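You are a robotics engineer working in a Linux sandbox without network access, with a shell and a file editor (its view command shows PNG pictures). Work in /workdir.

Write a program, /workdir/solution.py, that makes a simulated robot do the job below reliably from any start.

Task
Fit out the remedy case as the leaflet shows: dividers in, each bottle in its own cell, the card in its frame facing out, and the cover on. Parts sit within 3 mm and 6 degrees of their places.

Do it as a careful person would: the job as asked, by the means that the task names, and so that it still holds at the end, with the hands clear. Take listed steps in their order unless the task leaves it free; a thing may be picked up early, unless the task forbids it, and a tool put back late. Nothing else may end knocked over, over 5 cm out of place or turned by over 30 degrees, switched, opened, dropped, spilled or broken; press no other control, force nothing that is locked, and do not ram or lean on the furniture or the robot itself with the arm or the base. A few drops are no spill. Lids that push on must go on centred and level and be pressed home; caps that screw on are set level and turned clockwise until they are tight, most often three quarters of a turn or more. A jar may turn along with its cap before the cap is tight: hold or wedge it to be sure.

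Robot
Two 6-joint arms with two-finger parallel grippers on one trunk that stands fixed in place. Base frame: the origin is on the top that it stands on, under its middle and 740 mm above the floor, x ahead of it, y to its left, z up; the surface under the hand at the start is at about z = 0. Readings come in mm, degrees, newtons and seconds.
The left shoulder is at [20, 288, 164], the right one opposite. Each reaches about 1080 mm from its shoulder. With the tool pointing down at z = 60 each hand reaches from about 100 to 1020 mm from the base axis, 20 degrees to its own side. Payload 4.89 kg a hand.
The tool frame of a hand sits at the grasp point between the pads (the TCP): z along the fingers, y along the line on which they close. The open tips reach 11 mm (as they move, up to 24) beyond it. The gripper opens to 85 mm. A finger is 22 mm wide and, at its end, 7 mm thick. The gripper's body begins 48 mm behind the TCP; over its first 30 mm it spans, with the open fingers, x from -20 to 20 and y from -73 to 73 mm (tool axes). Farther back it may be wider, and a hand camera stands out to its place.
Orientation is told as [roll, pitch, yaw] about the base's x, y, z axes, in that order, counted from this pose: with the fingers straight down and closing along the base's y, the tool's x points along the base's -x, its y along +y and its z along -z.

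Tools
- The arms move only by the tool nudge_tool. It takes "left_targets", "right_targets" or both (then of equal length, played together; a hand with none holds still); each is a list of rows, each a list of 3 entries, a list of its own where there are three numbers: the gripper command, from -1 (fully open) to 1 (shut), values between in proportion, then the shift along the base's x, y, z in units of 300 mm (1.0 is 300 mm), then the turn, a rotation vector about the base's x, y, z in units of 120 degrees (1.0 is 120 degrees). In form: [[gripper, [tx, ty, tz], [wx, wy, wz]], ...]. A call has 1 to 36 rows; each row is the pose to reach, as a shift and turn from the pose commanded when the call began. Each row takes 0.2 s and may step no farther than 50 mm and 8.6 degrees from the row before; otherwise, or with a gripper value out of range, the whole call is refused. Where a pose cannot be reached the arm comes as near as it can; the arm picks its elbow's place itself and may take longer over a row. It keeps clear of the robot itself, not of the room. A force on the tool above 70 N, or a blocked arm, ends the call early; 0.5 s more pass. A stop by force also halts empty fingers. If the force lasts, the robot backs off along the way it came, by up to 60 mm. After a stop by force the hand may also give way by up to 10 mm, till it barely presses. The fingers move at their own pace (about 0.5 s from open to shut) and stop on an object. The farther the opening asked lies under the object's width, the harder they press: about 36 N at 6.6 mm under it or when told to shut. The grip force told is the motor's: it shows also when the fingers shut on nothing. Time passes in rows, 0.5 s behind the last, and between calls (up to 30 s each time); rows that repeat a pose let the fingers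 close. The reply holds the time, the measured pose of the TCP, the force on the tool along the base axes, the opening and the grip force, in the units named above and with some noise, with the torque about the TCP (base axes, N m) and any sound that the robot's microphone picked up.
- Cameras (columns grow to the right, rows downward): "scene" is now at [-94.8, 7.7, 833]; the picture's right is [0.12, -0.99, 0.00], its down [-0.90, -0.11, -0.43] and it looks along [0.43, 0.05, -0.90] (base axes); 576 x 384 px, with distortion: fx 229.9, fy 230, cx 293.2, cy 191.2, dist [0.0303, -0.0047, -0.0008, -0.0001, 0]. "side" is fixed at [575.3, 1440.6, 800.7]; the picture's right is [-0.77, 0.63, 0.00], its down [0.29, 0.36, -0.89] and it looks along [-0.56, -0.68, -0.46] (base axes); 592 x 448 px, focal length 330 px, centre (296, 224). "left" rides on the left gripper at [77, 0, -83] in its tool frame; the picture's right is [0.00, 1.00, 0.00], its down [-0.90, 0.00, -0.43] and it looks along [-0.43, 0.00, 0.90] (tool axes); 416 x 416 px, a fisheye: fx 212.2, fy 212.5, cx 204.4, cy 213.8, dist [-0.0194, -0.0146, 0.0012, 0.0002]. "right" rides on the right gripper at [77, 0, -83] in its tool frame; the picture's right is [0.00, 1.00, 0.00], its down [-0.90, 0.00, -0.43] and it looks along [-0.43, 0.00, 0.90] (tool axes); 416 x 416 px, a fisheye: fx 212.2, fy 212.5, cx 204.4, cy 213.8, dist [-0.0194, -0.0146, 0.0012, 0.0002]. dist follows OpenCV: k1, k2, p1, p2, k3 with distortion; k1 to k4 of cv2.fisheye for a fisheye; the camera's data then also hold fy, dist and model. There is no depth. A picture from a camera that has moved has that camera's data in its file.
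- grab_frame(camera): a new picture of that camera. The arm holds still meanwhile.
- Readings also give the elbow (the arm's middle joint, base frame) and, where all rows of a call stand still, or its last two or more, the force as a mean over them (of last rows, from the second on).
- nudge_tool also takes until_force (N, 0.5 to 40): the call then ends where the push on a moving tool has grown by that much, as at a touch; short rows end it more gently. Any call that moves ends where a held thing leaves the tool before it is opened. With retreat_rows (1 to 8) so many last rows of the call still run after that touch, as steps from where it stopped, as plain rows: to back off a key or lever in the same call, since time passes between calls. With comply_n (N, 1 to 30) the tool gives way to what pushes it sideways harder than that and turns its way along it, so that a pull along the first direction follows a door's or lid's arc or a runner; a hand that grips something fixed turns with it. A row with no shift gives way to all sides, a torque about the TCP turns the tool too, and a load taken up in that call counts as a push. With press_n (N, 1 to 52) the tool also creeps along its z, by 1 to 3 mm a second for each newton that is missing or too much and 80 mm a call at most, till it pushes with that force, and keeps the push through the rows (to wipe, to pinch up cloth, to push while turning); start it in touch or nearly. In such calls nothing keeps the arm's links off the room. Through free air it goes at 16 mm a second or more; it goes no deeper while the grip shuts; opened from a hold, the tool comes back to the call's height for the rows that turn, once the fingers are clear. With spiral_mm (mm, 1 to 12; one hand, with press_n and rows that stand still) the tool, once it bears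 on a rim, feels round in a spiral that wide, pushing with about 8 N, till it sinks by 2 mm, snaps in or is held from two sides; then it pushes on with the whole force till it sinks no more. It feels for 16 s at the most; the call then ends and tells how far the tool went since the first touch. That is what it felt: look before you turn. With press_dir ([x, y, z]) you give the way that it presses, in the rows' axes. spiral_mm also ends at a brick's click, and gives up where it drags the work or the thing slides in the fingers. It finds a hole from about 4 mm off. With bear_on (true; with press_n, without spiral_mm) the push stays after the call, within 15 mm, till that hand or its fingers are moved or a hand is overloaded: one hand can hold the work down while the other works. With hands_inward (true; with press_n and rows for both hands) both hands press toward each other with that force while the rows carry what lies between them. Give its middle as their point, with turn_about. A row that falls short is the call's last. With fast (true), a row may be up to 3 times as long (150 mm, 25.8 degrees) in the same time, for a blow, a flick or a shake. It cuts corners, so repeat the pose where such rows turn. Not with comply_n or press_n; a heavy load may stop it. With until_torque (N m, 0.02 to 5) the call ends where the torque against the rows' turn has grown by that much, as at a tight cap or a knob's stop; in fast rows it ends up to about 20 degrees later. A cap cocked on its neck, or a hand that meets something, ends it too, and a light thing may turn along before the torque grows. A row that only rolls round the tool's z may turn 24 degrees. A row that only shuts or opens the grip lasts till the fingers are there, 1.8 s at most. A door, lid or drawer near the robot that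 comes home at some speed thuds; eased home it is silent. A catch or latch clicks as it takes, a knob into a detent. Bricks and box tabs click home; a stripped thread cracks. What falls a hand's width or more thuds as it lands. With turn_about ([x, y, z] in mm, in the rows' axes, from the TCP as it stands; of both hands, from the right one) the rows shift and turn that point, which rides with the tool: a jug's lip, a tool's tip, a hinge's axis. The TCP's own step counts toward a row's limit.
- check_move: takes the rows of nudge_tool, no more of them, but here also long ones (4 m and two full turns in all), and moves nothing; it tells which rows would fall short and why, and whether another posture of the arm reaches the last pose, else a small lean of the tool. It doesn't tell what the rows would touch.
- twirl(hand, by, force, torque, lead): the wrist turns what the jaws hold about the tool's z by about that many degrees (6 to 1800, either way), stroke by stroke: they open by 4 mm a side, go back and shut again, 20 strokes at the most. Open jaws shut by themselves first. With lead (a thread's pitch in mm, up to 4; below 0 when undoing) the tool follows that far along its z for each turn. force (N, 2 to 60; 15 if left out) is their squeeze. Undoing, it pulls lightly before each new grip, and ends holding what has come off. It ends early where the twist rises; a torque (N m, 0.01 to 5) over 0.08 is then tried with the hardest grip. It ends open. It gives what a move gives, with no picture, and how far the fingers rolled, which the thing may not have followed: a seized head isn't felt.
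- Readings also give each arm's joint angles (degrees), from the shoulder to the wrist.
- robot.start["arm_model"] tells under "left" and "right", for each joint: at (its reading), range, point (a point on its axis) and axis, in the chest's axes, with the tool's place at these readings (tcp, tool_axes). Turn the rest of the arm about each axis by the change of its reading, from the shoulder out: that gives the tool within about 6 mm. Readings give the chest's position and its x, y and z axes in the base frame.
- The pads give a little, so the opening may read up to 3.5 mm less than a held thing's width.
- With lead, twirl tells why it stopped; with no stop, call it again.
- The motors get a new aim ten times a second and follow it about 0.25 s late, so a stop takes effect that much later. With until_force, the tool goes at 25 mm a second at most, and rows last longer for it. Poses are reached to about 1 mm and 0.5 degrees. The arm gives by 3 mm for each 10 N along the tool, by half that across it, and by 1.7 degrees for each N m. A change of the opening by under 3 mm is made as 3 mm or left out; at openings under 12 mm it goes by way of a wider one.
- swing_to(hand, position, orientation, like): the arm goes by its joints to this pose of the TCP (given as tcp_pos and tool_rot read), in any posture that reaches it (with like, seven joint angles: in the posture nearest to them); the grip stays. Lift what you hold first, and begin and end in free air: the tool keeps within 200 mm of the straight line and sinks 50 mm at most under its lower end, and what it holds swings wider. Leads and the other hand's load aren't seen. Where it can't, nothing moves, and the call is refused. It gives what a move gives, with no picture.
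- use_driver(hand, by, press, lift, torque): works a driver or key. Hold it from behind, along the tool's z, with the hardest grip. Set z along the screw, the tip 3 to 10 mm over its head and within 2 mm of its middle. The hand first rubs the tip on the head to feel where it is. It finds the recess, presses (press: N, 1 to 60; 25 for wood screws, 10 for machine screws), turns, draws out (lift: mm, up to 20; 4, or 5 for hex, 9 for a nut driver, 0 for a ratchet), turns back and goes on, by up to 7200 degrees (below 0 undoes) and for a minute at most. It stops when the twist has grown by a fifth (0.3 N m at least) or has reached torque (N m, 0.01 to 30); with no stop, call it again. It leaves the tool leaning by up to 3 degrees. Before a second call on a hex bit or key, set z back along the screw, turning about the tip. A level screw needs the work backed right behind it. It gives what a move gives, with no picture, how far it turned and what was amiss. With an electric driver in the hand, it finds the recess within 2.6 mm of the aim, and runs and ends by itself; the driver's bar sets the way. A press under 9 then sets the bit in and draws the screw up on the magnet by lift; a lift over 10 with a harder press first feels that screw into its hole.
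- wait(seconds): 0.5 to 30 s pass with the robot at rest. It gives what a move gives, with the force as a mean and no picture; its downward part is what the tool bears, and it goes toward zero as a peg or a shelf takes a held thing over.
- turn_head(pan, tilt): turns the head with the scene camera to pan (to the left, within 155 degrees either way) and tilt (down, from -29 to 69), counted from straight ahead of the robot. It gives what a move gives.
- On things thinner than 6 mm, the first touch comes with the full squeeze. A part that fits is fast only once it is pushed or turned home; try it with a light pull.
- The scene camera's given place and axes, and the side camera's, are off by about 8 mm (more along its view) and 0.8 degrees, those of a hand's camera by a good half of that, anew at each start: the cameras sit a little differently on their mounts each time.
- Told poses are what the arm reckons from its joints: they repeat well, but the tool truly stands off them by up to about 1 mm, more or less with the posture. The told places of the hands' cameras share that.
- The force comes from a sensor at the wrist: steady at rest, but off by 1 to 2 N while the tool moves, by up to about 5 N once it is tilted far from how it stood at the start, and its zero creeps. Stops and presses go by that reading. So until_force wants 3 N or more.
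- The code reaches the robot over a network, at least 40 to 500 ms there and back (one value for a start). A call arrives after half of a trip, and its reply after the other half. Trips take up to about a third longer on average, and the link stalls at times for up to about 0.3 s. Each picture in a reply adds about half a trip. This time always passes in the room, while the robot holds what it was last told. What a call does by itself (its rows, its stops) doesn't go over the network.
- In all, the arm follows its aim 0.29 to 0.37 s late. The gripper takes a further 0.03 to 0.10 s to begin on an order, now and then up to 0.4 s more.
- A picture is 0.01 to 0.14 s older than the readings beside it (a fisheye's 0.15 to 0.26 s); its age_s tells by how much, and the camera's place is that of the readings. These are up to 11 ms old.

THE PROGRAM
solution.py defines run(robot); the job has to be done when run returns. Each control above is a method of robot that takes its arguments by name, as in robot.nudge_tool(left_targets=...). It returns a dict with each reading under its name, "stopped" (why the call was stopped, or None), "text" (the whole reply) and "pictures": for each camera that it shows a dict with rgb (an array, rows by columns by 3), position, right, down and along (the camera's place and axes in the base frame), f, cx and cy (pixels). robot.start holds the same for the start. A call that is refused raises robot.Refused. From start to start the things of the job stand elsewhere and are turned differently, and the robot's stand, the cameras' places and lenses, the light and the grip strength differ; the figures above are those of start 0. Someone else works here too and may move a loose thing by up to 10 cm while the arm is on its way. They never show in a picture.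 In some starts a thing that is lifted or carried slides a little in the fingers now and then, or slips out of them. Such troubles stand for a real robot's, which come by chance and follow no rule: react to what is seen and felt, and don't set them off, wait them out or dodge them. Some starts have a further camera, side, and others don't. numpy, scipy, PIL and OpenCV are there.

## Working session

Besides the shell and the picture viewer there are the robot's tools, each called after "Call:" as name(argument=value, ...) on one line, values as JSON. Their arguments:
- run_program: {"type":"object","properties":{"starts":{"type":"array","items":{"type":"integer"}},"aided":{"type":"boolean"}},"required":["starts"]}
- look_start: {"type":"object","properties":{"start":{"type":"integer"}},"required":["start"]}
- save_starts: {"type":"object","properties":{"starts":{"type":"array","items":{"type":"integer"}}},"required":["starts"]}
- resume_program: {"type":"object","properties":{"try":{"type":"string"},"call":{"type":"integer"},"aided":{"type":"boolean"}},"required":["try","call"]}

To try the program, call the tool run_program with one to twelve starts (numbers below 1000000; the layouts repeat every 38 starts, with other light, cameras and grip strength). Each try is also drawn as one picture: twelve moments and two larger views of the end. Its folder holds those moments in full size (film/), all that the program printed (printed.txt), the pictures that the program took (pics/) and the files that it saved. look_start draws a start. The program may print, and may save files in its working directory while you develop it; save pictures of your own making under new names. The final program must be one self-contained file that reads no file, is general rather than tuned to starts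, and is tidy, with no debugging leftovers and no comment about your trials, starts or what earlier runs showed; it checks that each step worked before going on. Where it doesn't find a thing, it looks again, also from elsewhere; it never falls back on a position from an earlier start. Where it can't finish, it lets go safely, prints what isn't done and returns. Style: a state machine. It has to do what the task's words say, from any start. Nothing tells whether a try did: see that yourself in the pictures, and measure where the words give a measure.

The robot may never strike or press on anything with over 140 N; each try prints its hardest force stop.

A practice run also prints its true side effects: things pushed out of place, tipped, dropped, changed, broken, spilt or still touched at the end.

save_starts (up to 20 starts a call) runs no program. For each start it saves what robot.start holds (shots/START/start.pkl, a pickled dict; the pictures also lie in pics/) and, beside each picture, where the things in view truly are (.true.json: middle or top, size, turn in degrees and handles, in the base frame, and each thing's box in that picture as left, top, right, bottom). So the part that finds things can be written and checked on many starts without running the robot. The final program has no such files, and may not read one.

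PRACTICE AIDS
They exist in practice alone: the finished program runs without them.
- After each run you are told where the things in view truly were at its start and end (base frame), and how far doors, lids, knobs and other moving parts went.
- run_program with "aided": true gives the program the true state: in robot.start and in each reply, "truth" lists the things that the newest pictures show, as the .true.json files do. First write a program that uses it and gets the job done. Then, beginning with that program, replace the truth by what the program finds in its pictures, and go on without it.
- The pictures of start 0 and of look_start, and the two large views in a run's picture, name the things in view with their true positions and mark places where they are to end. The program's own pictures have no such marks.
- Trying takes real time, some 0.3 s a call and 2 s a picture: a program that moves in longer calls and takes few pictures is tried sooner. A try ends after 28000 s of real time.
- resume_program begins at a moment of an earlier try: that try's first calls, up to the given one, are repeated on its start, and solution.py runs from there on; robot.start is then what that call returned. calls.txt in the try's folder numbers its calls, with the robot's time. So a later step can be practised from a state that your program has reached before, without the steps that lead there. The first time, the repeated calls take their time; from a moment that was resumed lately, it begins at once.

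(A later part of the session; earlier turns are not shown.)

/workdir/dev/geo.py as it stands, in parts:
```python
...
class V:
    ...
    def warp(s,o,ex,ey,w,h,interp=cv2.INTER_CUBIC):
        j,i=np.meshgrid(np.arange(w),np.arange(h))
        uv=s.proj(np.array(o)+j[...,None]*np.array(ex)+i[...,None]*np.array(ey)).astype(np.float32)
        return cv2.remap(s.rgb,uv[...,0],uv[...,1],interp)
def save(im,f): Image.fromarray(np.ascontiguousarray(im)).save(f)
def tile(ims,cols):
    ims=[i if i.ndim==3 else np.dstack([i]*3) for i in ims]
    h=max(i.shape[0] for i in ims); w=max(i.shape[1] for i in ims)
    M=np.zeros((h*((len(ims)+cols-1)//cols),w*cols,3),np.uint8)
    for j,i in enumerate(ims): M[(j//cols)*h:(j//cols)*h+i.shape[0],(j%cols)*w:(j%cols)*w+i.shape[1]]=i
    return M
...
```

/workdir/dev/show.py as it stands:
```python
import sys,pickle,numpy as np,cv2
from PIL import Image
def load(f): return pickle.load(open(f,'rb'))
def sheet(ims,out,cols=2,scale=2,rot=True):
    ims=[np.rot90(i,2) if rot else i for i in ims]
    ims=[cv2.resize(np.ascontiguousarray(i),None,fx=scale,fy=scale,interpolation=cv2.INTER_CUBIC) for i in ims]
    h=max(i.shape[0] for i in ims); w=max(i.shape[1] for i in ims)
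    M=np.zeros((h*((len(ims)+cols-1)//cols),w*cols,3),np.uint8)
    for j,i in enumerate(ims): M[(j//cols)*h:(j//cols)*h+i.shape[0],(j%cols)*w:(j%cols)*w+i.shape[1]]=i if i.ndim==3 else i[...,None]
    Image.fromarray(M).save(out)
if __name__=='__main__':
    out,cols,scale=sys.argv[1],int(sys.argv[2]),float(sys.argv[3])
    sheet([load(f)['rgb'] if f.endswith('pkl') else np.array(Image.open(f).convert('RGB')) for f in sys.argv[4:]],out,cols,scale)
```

```bash
cd /workdir; cat solution.py; cat dev/t3.py; ls runs/008_start1; cat runs/008_start1/calls.txt | head -30
```

```text
import numpy as np, cv2, pickle, time
from scipy.spatial.transform import Rotation as Rot
R0=np.diag([-1.,1,-1])
def rpy(r,p,y): return Rot.from_euler('xyz',[r,p,y],degrees=True).as_matrix()@R0
class H:
    def __init__(s,robot):
        s.r=robot; s.last=robot.start; s.cmd={}; s.g={'left':-1.,'right':-1.}; s.n=0; s.verb=True
        for h in ('left','right'): s.cmd[h]=s.pose(h)
    def pose(s,h):
        return np.array(s.last[h+'_tcp_pos'],float), rpy(*s.last[h+'_tool_rot'])
    def move(s,h,p=None,R=None,g=None,step=40,hold=0,**kw):
        p0,Rc=s.cmd[h]
        p=p0 if p is None else np.array(p,float); R=Rc if R is None else R
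        if g is not None: s.g[h]=g
        w=Rot.from_matrix(R@Rc.T).as_rotvec(degrees=True)
        n=int(max(1,np.ceil(np.linalg.norm(p-p0)/step),np.ceil(np.linalg.norm(w)/8)))
        rows=[[s.g[h],list((p-p0)*(i+1)/n/300),list(w*(i+1)/n/120)] for i in range(n)]
        rows+= [rows[-1]]*hold
        s.last=s.r.nudge_tool(**{h+'_targets':rows},**kw)
        s.cmd[h]=(p,R)
        if s.last['stopped']:
            print('STOP',s.last['stopped']); s.cmd[h]=s.pose(h)
        if s.verb: print(h[0],np.round(p,1),'e',np.round(s.pose(h)[0]-p,1),np.round(Rot.from_matrix(s.pose(h)[1]@R.T).as_rotvec(degrees=True),2))
        return s.last
    def snap(s,h,name):
        r=s.r.grab_frame(camera=h)
        d=dict(r['pictures'][h]); d['reply']={k:v for k,v in r.items() if k not in('pictures',)}
        pickle.dump(d,open(f'{name}.pkl','wb'))
        return d
CAM=np.array([77.,0,-83])
def campose(c,R): return np.array(c)-R@CAM
def go(s,h,p,R,**kw):
    r=s.move(h,p,R,hold=1,**kw)
    if np.linalg.norm(s.pose(h)[0]-p)>3:
        s.cmd[h]=s.pose(h); s.log.append(('short',h,list(np.round(p)),r[h+'_tcp_pos']))
def shot(s,h,p,R,name,**kw):
    go(s,h,np.array(p,float),R,**kw); d=s.snap(h,name); s.reads[name]=(h,s.pose(h),s.last[h+'_grip_width'])
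def run(robot):
    s=H(robot); s.verb=False; s.log=[]; s.reads={}
    T=robot.start['truth']; T=T['things'] if isinstance(T,dict) else T
    case=[t for t in T if 'case' in t['name']][0]; c=np.array(case['centre'][:2]+[0])
    div=[t for t in T if 'divider' in t['name']]
    bots=[t for t in T if 'bottle' in t['name']]
    D=rpy(0,0,0)
    go(s,'right',np.array([400,-350,380.]),D); go(s,'right',np.array([330,-500,380.]),D)
    shot(s,'left',[480,c[1]+30,340],rpy(0,-10,0),'L_leaf')
    shot(s,'left',[330,340,330],rpy(0,10,0),'L_s0')
    shot(s,'left',[330,90,330],rpy(0,10,0),'L_s1')
    shot(s,'left',[460,90,280],rpy(0,0,0),'L_s2')
    for i,(a,z) in enumerate([(-90,150),(0,230),(90,150)]):
        R=rpy(0,0,a); shot(s,'left',c+[0,0,z]-R@[60,0,0],R,f'L_c{i}')
    t=div[0]; a=(t['yaw']+180)
    shot(s,'left',t['centre'][:2]+[130],rpy(0,0,a),'L_r0',g=0.5)
    t=div[4]
    shot(s,'left',t['centre'][:2]+[130],rpy(0,0,a),'L_r1')
    go(s,'left',np.array([380,420,330.]),D,g=-1); go(s,'left',np.array([330,560,380.]),D)
    shot(s,'right',[330,-280,330],rpy(0,10,0),'R_s0')
    shot(s,'right',[330,-30,330],rpy(0,10,0),'R_s1')
    for i,(a,z) in enumerate([(-90,150),(0,230),(90,150)]):
        R=rpy(0,0,a); shot(s,'right',c+[0,0,z]-R@[60,0,0],R,f'R_c{i}')
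    for i,k in enumerate((1,5,8)):
        b=bots[k]
        shot(s,'right',b['centre'][:2]+[165],rpy(0,0,90),f'R_b{i}',g=0)
    pickle.dump(dict(reads=s.reads,truth=T,log=s.log,end=s.last.get('truth')),open('meta.pkl','wb'))
from geo import *
import glob,itertools
np.set_printoptions(precision=2,suppress=True,linewidth=200)
fs=sorted(glob.glob('../runs/005_start0/case*.pkl'))+sorted(glob.glob('../runs/005_start0/close*.pkl'))+sorted(glob.glob('../runs/004_start0/top*.pkl'))+sorted(glob.glob('../runs/004_start0/leaf*.pkl'))+sorted(glob.glob('../runs/005_start0/cover*.pkl'))+['../runs/005_start0/rack0.pkl','../runs/005_start0/rack2.pkl']
vs=[V(load(f)) for f in fs]
stack=np.array([cv2.cvtColor(v.rgb,cv2.COLOR_RGB2GRAY) for v in vs]).astype(float)
static=(np.percentile(stack,90,axis=0)-np.percentile(stack,10,axis=0)<32)&(np.median(stack,0)<70)|(stack.max(0)<12)
static=cv2.morphologyEx(static.astype(np.uint8),cv2.MORPH_CLOSE,np.ones((9,9),np.uint8))
mask=255-cv2.dilate(static,np.ones((9,9),np.uint8))*255
save(mask,'../v/mask.png')
sift=cv2.SIFT_create(contrastThreshold=0.01,enable_precise_upscale=True)
K=[]
for v in vs:
    g=cv2.cvtColor(v.rgb,cv2.COLOR_RGB2GRAY)
    k,d=sift.detectAndCompute(g,mask); K.append((np.array([a.pt for a in k]),d))
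M=[]
bf=cv2.BFMatcher()
def tri(v1,v2,a,b):
    d1=v1.ray(a); d2=v2.ray(b); n=np.cross(d1,d2); nn=np.linalg.norm(n,axis=1); w=v2.c-v1.c
    t1=np.einsum('ij,ij->i',np.cross(w,d2),n)/nn**2; t2=np.einsum('ij,ij->i',np.cross(w,d1),n)/nn**2
    gap=n@w/nn
    return gap/np.hypot(t1,t2)*212,(v1.c+d1*t1[:,None]+v2.c+d2*t2[:,None])/2,t1,t2
for i,j in itertools.combinations(range(len(vs)),2):
    if np.linalg.norm(vs[i].c-vs[j].c)<30: continue
    m=[a for a,b in bf.knnMatch(K[i][1],K[j][1],k=2) if a.distance<0.7*b.distance]
    if len(m)<5: continue
    a=K[i][0][[x.queryIdx for x in m]]; b=K[j][0][[x.trainIdx for x in m]]
    e,P,t1,t2=tri(vs[i],vs[j],a,b)
    ok=(abs(e)<8)&(t1>50)&(t2>50)&(t1<700)&(P[:,2]>-30)
    if ok.sum()>4: M.append((i,j,a[ok],b[ok]))
print(sum(len(m[2]) for m in M),len(M))
def res(x):
    for v in vs: v.set(x)
    return np.concatenate([tri(vs[i],vs[j],a,b)[0] for i,j,a,b in M])
r=least_squares(res,np.zeros(6),loss='soft_l1',f_scale=0.5)
r=least_squares(res,r.x,loss='cauchy',f_scale=0.3)
print(r.x,np.median(abs(r.fun)),np.median(abs(res(np.zeros(6)))), np.sqrt(np.diag(np.linalg.inv(r.jac.T@r.jac)))*0.3)
res(r.x)
P=np.concatenate([tri(vs[i],vs[j],a,b)[1][abs(tri(vs[i],vs[j],a,b)[0])<0.5] for i,j,a,b in M])
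z=P[:,2]; print(np.histogram(z,np.arange(-6,14,1.)))
np.save('corr0L.npy',r.x)
L_c0.pkl
L_c1.pkl
L_c2.pkl
L_leaf.pkl
L_r0.pkl
L_r1.pkl
L_s0.pkl
L_s1.pkl
L_s2.pkl
R_b0.pkl
R_b1.pkl
R_b2.pkl
R_c0.pkl
R_c1.pkl
R_c2.pkl
R_s0.pkl
R_s1.pkl
calls.txt
film
film.png
meta.pkl
pics
printed.txt
solution.py
1 3.0 s nudge_tool
2 5.0 s nudge_tool
3 8.8 s nudge_tool
4 9.2 s grab_frame
5 11.4 s nudge_tool
6 11.6 s grab_frame
7 14.2 s nudge_tool
8 14.4 s grab_frame
9 16.4 s nudge_tool
10 16.6 s grab_frame
11 20.3 s nudge_tool
12 20.5 s grab_frame
13 24.1 s nudge_tool
14 24.4 s grab_frame
15 27.9 s nudge_tool
16 28.2 s grab_frame
17 30.4 s nudge_tool
18 30.6 s grab_frame
19 32.0 s nudge_tool
20 32.3 s grab_frame
21 35.5 s nudge_tool
22 37.3 s nudge_tool
23 39.5 s nudge_tool
24 39.8 s grab_frame
25 42.4 s nudge_tool
26 42.6 s grab_frame
27 46.2 s nudge_tool
28 46.5 s grab_frame
29 50.0 s nudge_tool
30 50.3 s grab_frame
```

```bash
cd /workdir; d=runs/008_start5; python3 dev/show.py v/a.png 3 1.25 $d/L_s0.pkl $d/L_s1.pkl $d/R_s0.pkl $d/L_c0.pkl $d/L_c1.pkl $d/L_r0.pkl $d/L_r1.pkl $d/R_b0.pkl $d/R_b1.pkl; python3 - <<'E'
import pickle
m=pickle.load(open('/workdir/runs/008_start5/meta.pkl','rb'))
for t in m['truth']: print(t)
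print(m['log'])
E
```

```text
{'name': 'walnut remedy case', 'centre': [230.0, 67.0, 24.0], 'size': [192.0, 156.0, 48.0], 'yaw': 76.0, 'tilt': 0, 'foot_top_z': [0.0, 48.0]}
{'name': 'long divider', 'centre': [475.0, 261.0, 22.0], 'size': [179.0, 4.0, 32.0], 'yaw': -110.0, 'tilt': 0, 'foot_top_z': [6.0, 38.0]}
{'name': 'long divider', 'centre': [509.0, 249.0, 22.0], 'size': [179.0, 4.0, 32.0], 'yaw': -110.0, 'tilt': 0, 'foot_top_z': [6.0, 38.0]}
{'name': 'short divider', 'centre': [374.0, 298.0, 22.0], 'size': [135.0, 4.0, 32.0], 'yaw': -110.0, 'tilt': 0, 'foot_top_z': [6.0, 38.0]}
{'name': 'short divider', 'centre': [408.0, 286.0, 22.0], 'size': [135.0, 4.0, 32.0], 'yaw': -110.0, 'tilt': 0, 'foot_top_z': [6.0, 38.0]}
{'name': 'short divider', 'centre': [442.0, 273.0, 22.0], 'size': [135.0, 4.0, 32.0], 'yaw': -110.0, 'tilt': 0, 'foot_top_z': [6.0, 38.0]}
{'name': 'yarrow dropper bottle', 'centre': [486.0, -151.0, 52.0], 'size': [34.0, 34.0, 103.0], 'yaw': 78.0, 'tilt': 0, 'foot_top_z': [0.0, 103.0]}
{'name': 'arnica dropper bottle', 'centre': [119.0, -88.0, 52.0], 'size': [34.0, 34.0, 103.0], 'yaw': -101.0, 'tilt': 0, 'foot_top_z': [0.0, 103.0]}
{'name': 'valerian dropper bottle', 'centre': [245.0, -221.0, 52.0], 'size': [34.0, 34.0, 103.0], 'yaw': -56.0, 'tilt': 0, 'foot_top_z': [0.0, 103.0]}
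{'name': 'nettle dropper bottle', 'centre': [239.0, -110.0, 52.0], 'size': [34.0, 34.0, 103.0], 'yaw': 104.0, 'tilt': 0, 'foot_top_z': [0.0, 103.0]}
{'name': 'sage spray bottle', 'centre': [378.0, -276.0, 47.0], 'size': [32.0, 32.0, 93.0], 'yaw': -10.0, 'tilt': 0, 'foot_top_z': [0.0, 93.0]}
{'name': 'chamomile spray bottle', 'centre': [429.0, -140.0, 47.0], 'size': [32.0, 32.0, 93.0], 'yaw': -79.0, 'tilt': 0, 'foot_top_z': [0.0, 93.0]}
{'name': 'hawthorn spray bottle', 'centre': [279.0, -302.0, 47.0], 'size': [32.0, 32.0, 93.0], 'yaw': -89.0, 'tilt': 0, 'foot_top_z': [0.0, 93.0]}
{'name': 'juniper spray bottle', 'centre': [315.0, -80.0, 47.0], 'size': [32.0, 32.0, 93.0], 'yaw': -4.0, 'tilt': 0, 'foot_top_z': [0.0, 93.0]}
{'name': 'skullcap pill bottle', 'centre': [380.0, -39.0, 35.0], 'size': [35.0, 35.0, 70.0], 'yaw': -12.0, 'tilt': 0, 'foot_top_z': [0.0, 70.0]}
{'name': 'fennel pill bottle', 'centre': [318.0, -194.0, 35.0], 'size': [35.0, 35.0, 70.0], 'yaw': 145.0, 'tilt': 0, 'foot_top_z': [0.0, 70.0]}
[]
```

View /workdir/v/a.png

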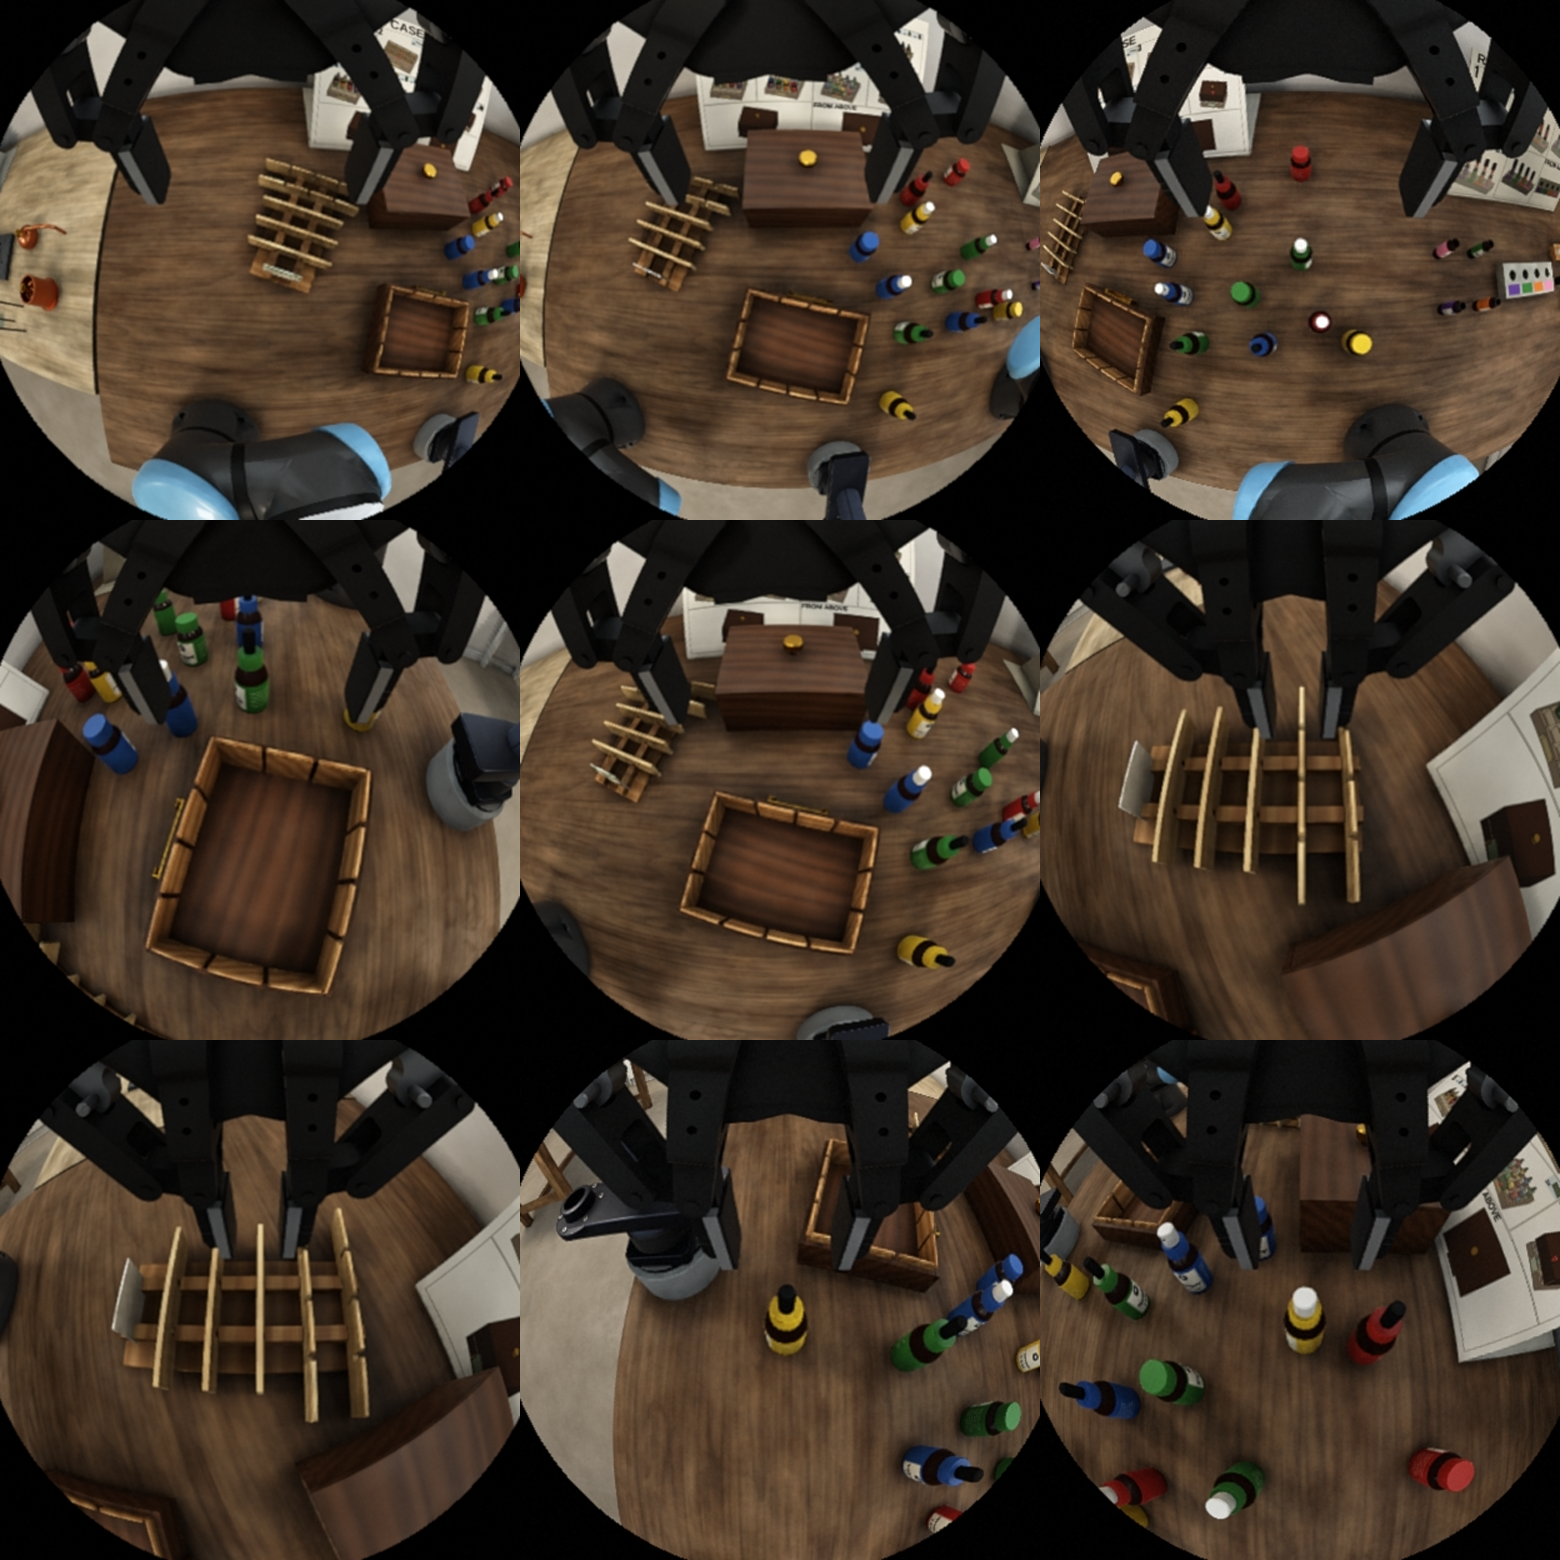

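```bash
cd /workdir/dev; cat > t6.py <<'E'
from geo import *
import glob
np.set_printoptions(precision=2,suppress=True,linewidth=200)
for s in (1,5,24):
    m=load(f'../runs/008_start{s}/meta.pkl')
    print(s)
    for n,(h,(p,R),o) in m['reads'].items():
        v=V(load(f'../runs/008_start{s}/{n}.pkl'))
        MA=np.array([[0,1,0],[-0.9026,0,-0.4305],[-0.4305,0,0.9026]]).T
        print(' ',n,p.round(0),v.c0-p-R@[77,0,-82.6],Rot.from_matrix(v.A0@(R@MA).T).as_rotvec(degrees=True))
ims=[]
for s in range(38):
    d=load(f'../shots/{s}/start.pkl')
    ims.append(cv2.resize(np.rot90(d['pictures']['left']['rgb'],2).copy(),(200,200),interpolation=cv2.INTER_AREA))
save(tile(ims,8),'../v/a.png')
E
python3 t6.py
```

```text
1
  L_leaf [479. 231. 340.] [ 0.93 -0.25  0.61] [-0.08  0.04  0.03]
  L_s0 [330. 340. 330.] [ 1.39 -0.79  0.58] [ 0.03  0.12 -0.04]
  L_s1 [330.  90. 330.] [ 0.99 -0.91  0.38] [-0.09  0.09  0.06]
  L_s2 [460.  90. 280.] [ 0.91 -0.8   0.53] [ 0.06 -0.03  0.03]
  L_c0 [262. 141. 150.] [ 0.64 -1.04  0.53] [-0.    0.07  0.06]
  L_c1 [322. 202. 230.] [ 0.9 -1.   0.6] [ 0.02  0.   -0.02]
  L_c2 [262. 261. 150.] [ 1.01 -0.89  0.73] [ 0.06  0.03 -0.06]
  L_r0 [375. 415. 130.] [ 0.73 -1.02  0.33] [ 0.01 -0.    0.05]
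  L_r1 [340. 424. 130.] [ 0.94 -1.02  0.53] [ 0.04  0.06 -0.03]
  R_s0 [ 330. -280.  330.] [ 0.75  0.34 -0.61] [-0.12  0.05  0.01]
  R_s1 [330. -30. 330.] [ 0.35  0.26 -0.41] [0.09 0.03 0.  ]
  R_c0 [262. 141. 150.] [ 0.32 -0.14 -0.27] [0.08 0.01 0.08]
  R_c1 [322. 201. 230.] [ 0.5  0.5 -0.3] [-0.01 -0.02 -0.02]
  R_c2 [290. 232. 188.] [ 0.81  0.3  -0.33] [-0.    0.07 -0.1 ]
  R_b0 [291. 232. 188.] [ 0.8   0.21 -0.33] [ 0.    0.06 -0.03]
  R_b1 [  86. -120.  164.] [ 0.41  0.64 -0.37] [-0.03  0.07 -0.06]
  R_b2 [113.  69. 165.] [ 0.44  0.2  -0.6 ] [0.08 0.07 0.03]
5
  L_leaf [480.  97. 341.] [-0.85 -0.74  0.47] [ 0.09 -0.02 -0.07]
  L_s0 [330. 340. 330.] [-0.48 -1.16  0.48] [ 0.17  0.03 -0.06]
  L_s1 [330.  90. 330.] [-0.48 -0.61  0.48] [ 0.01  0.04 -0.07]
  L_s2 [460.  90. 280.] [-0.7  -0.75  0.5 ] [ 0.08 -0.03 -0.09]
  L_c0 [230.   7. 150.] [-0.52 -1.    0.6 ] [ 0.08  0.03 -0.03]
  L_c1 [290.  67. 230.] [-0.51 -0.78  0.67] [ 0.06  0.02 -0.15]
  L_c2 [230. 127. 150.] [-0.82 -0.6   0.7 ] [ 0.06  0.02 -0.13]
  L_r0 [476. 261. 130.] [-0.66 -0.44  0.3 ] [ 0.04  0.09 -0.09]
  L_r1 [442. 273. 130.] [-0.51 -1.08  0.47] [ 0.13  0.06 -0.1 ]
  R_s0 [ 330. -280.  330.] [ 0.32 -0.8  -0.52] [ 0.14 -0.02 -0.08]
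  R_s1 [330. -30. 329.] [ 0.72 -0.8  -0.32] [ 0.15  0.   -0.08]
  R_c0 [230.   6. 150.] [ 0.29 -0.4  -0.1 ] [ 0.1  -0.03 -0.08]
  R_c1 [290.  67. 230.] [ 0.2  -0.53 -0.2 ] [ 0.11 -0.03 -0.17]
  R_c2 [230. 127. 150.] [ 0.27 -0.09 -0.27] [ 0.13  0.   -0.13]
  R_b0 [119. -88. 164.] [ 0.5   0.05 -0.33] [-0.01  0.01 -0.07]
  R_b1 [ 429. -140.  165.] [-0.03 -0.29 -0.47] [ 0.06  0.01 -0.15]
  R_b2 [380. -39. 165.] [ 0.6  -0.29 -0.47] [ 0.08  0.01 -0.06]
24
  L_leaf [480. -69. 340.] [0.19 1.24 0.38] [-0.04  0.    0.11]
  L_s0 [330. 340. 330.] [0.15 0.56 0.39] [ 0.09  0.04 -0.  ]
  L_s1 [330.  90. 330.] [0.35 1.34 0.69] [-0.09  0.05  0.04]
  L_s2 [460.  90. 280.] [0.2  1.02 0.3 ] [-0.03 -0.06  0.06]
  L_c0 [ 300. -159.  150.] [0.34 1.06 0.83] [-0.05  0.17  0.07]
  L_c1 [360. -99. 230.] [0.01 1.09 0.43] [ 0.01 -0.06  0.02]
  L_c2 [300. -39. 150.] [-0.06  1.07  0.7 ] [-0.02  0.04 -0.03]
  L_r0 [470. 202. 130.] [-0.35  0.82  0.47] [ 0.03 -0.08  0.09]
  L_r1 [438. 187. 130.] [0.18 1.08 0.47] [-0.01  0.01  0.07]
  R_s0 [ 330. -280.  330.] [-0.41  0.01 -0.32] [ 0.08 -0.03  0.04]
  R_s1 [330. -30. 330.] [-0.11 -0.04 -0.42] [ 0.02  0.   -0.  ]
  R_c0 [ 300. -159.  150.] [-0.72  0.19 -0.27] [-0.02 -0.04  0.12]
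  R_c1 [360. -99. 230.] [-0.4   0.07 -0.4 ] [-0.02 -0.06  0.03]
  R_c2 [300. -39. 150.] [-0.57  0.11 -0.17] [-0.01 -0.    0.01]
  R_b0 [205. 132. 166.] [ 0.11 -0.03 -0.4 ] [0.06 0.05 0.08]
  R_b1 [ 423. -267.  165.] [-0.68  0.36  0.07] [-0.04 -0.07  0.07]
  R_b2 [  81. -198.  165.] [-0.09  0.41 -0.17] [-0.03  0.06  0.07]
```

View /workdir/v/a.png

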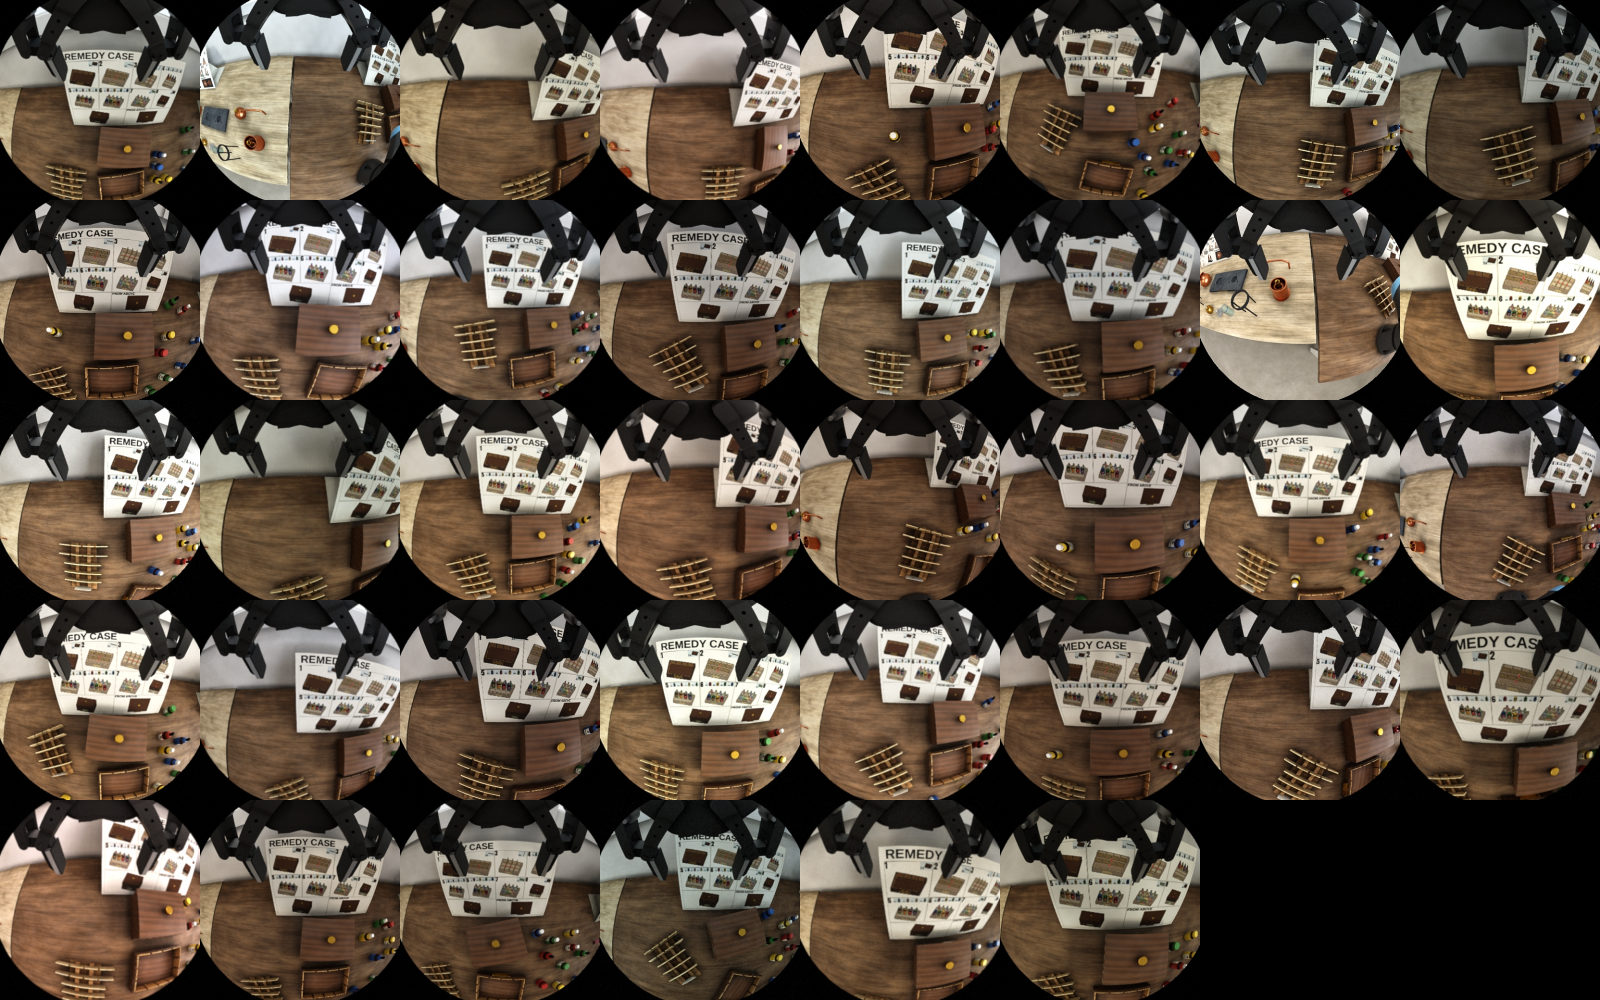

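```bash
cd /workdir/dev; cat > t7.py <<'E'
from geo import *
ims=[]
for s,n in ((5,'L_c0'),(5,'R_c2'),(24,'L_c0'),(14,'L_c1'),(35,'L_c2'),(22,'R_c0')):
    m=load(f'../runs/008_start{s}/meta.pkl'); t=m['truth'][0]
    a=np.radians(t['yaw']); ex=np.array([np.cos(a),np.sin(a),0]); ey=np.array([-np.sin(a),np.cos(a),0])
    o=np.array(t['centre'][:2]+[48.])+4*ey
    v=V(load(f'../runs/008_start{s}/{n}.pkl'))
    ims.append(v.warp(o-ex*115+ey*90,ex/3.3,-ey/3.3,760,620))
save(tile(ims,2),'../v/a.png')
E
python3 t7.py
```

```text
(no output)
```

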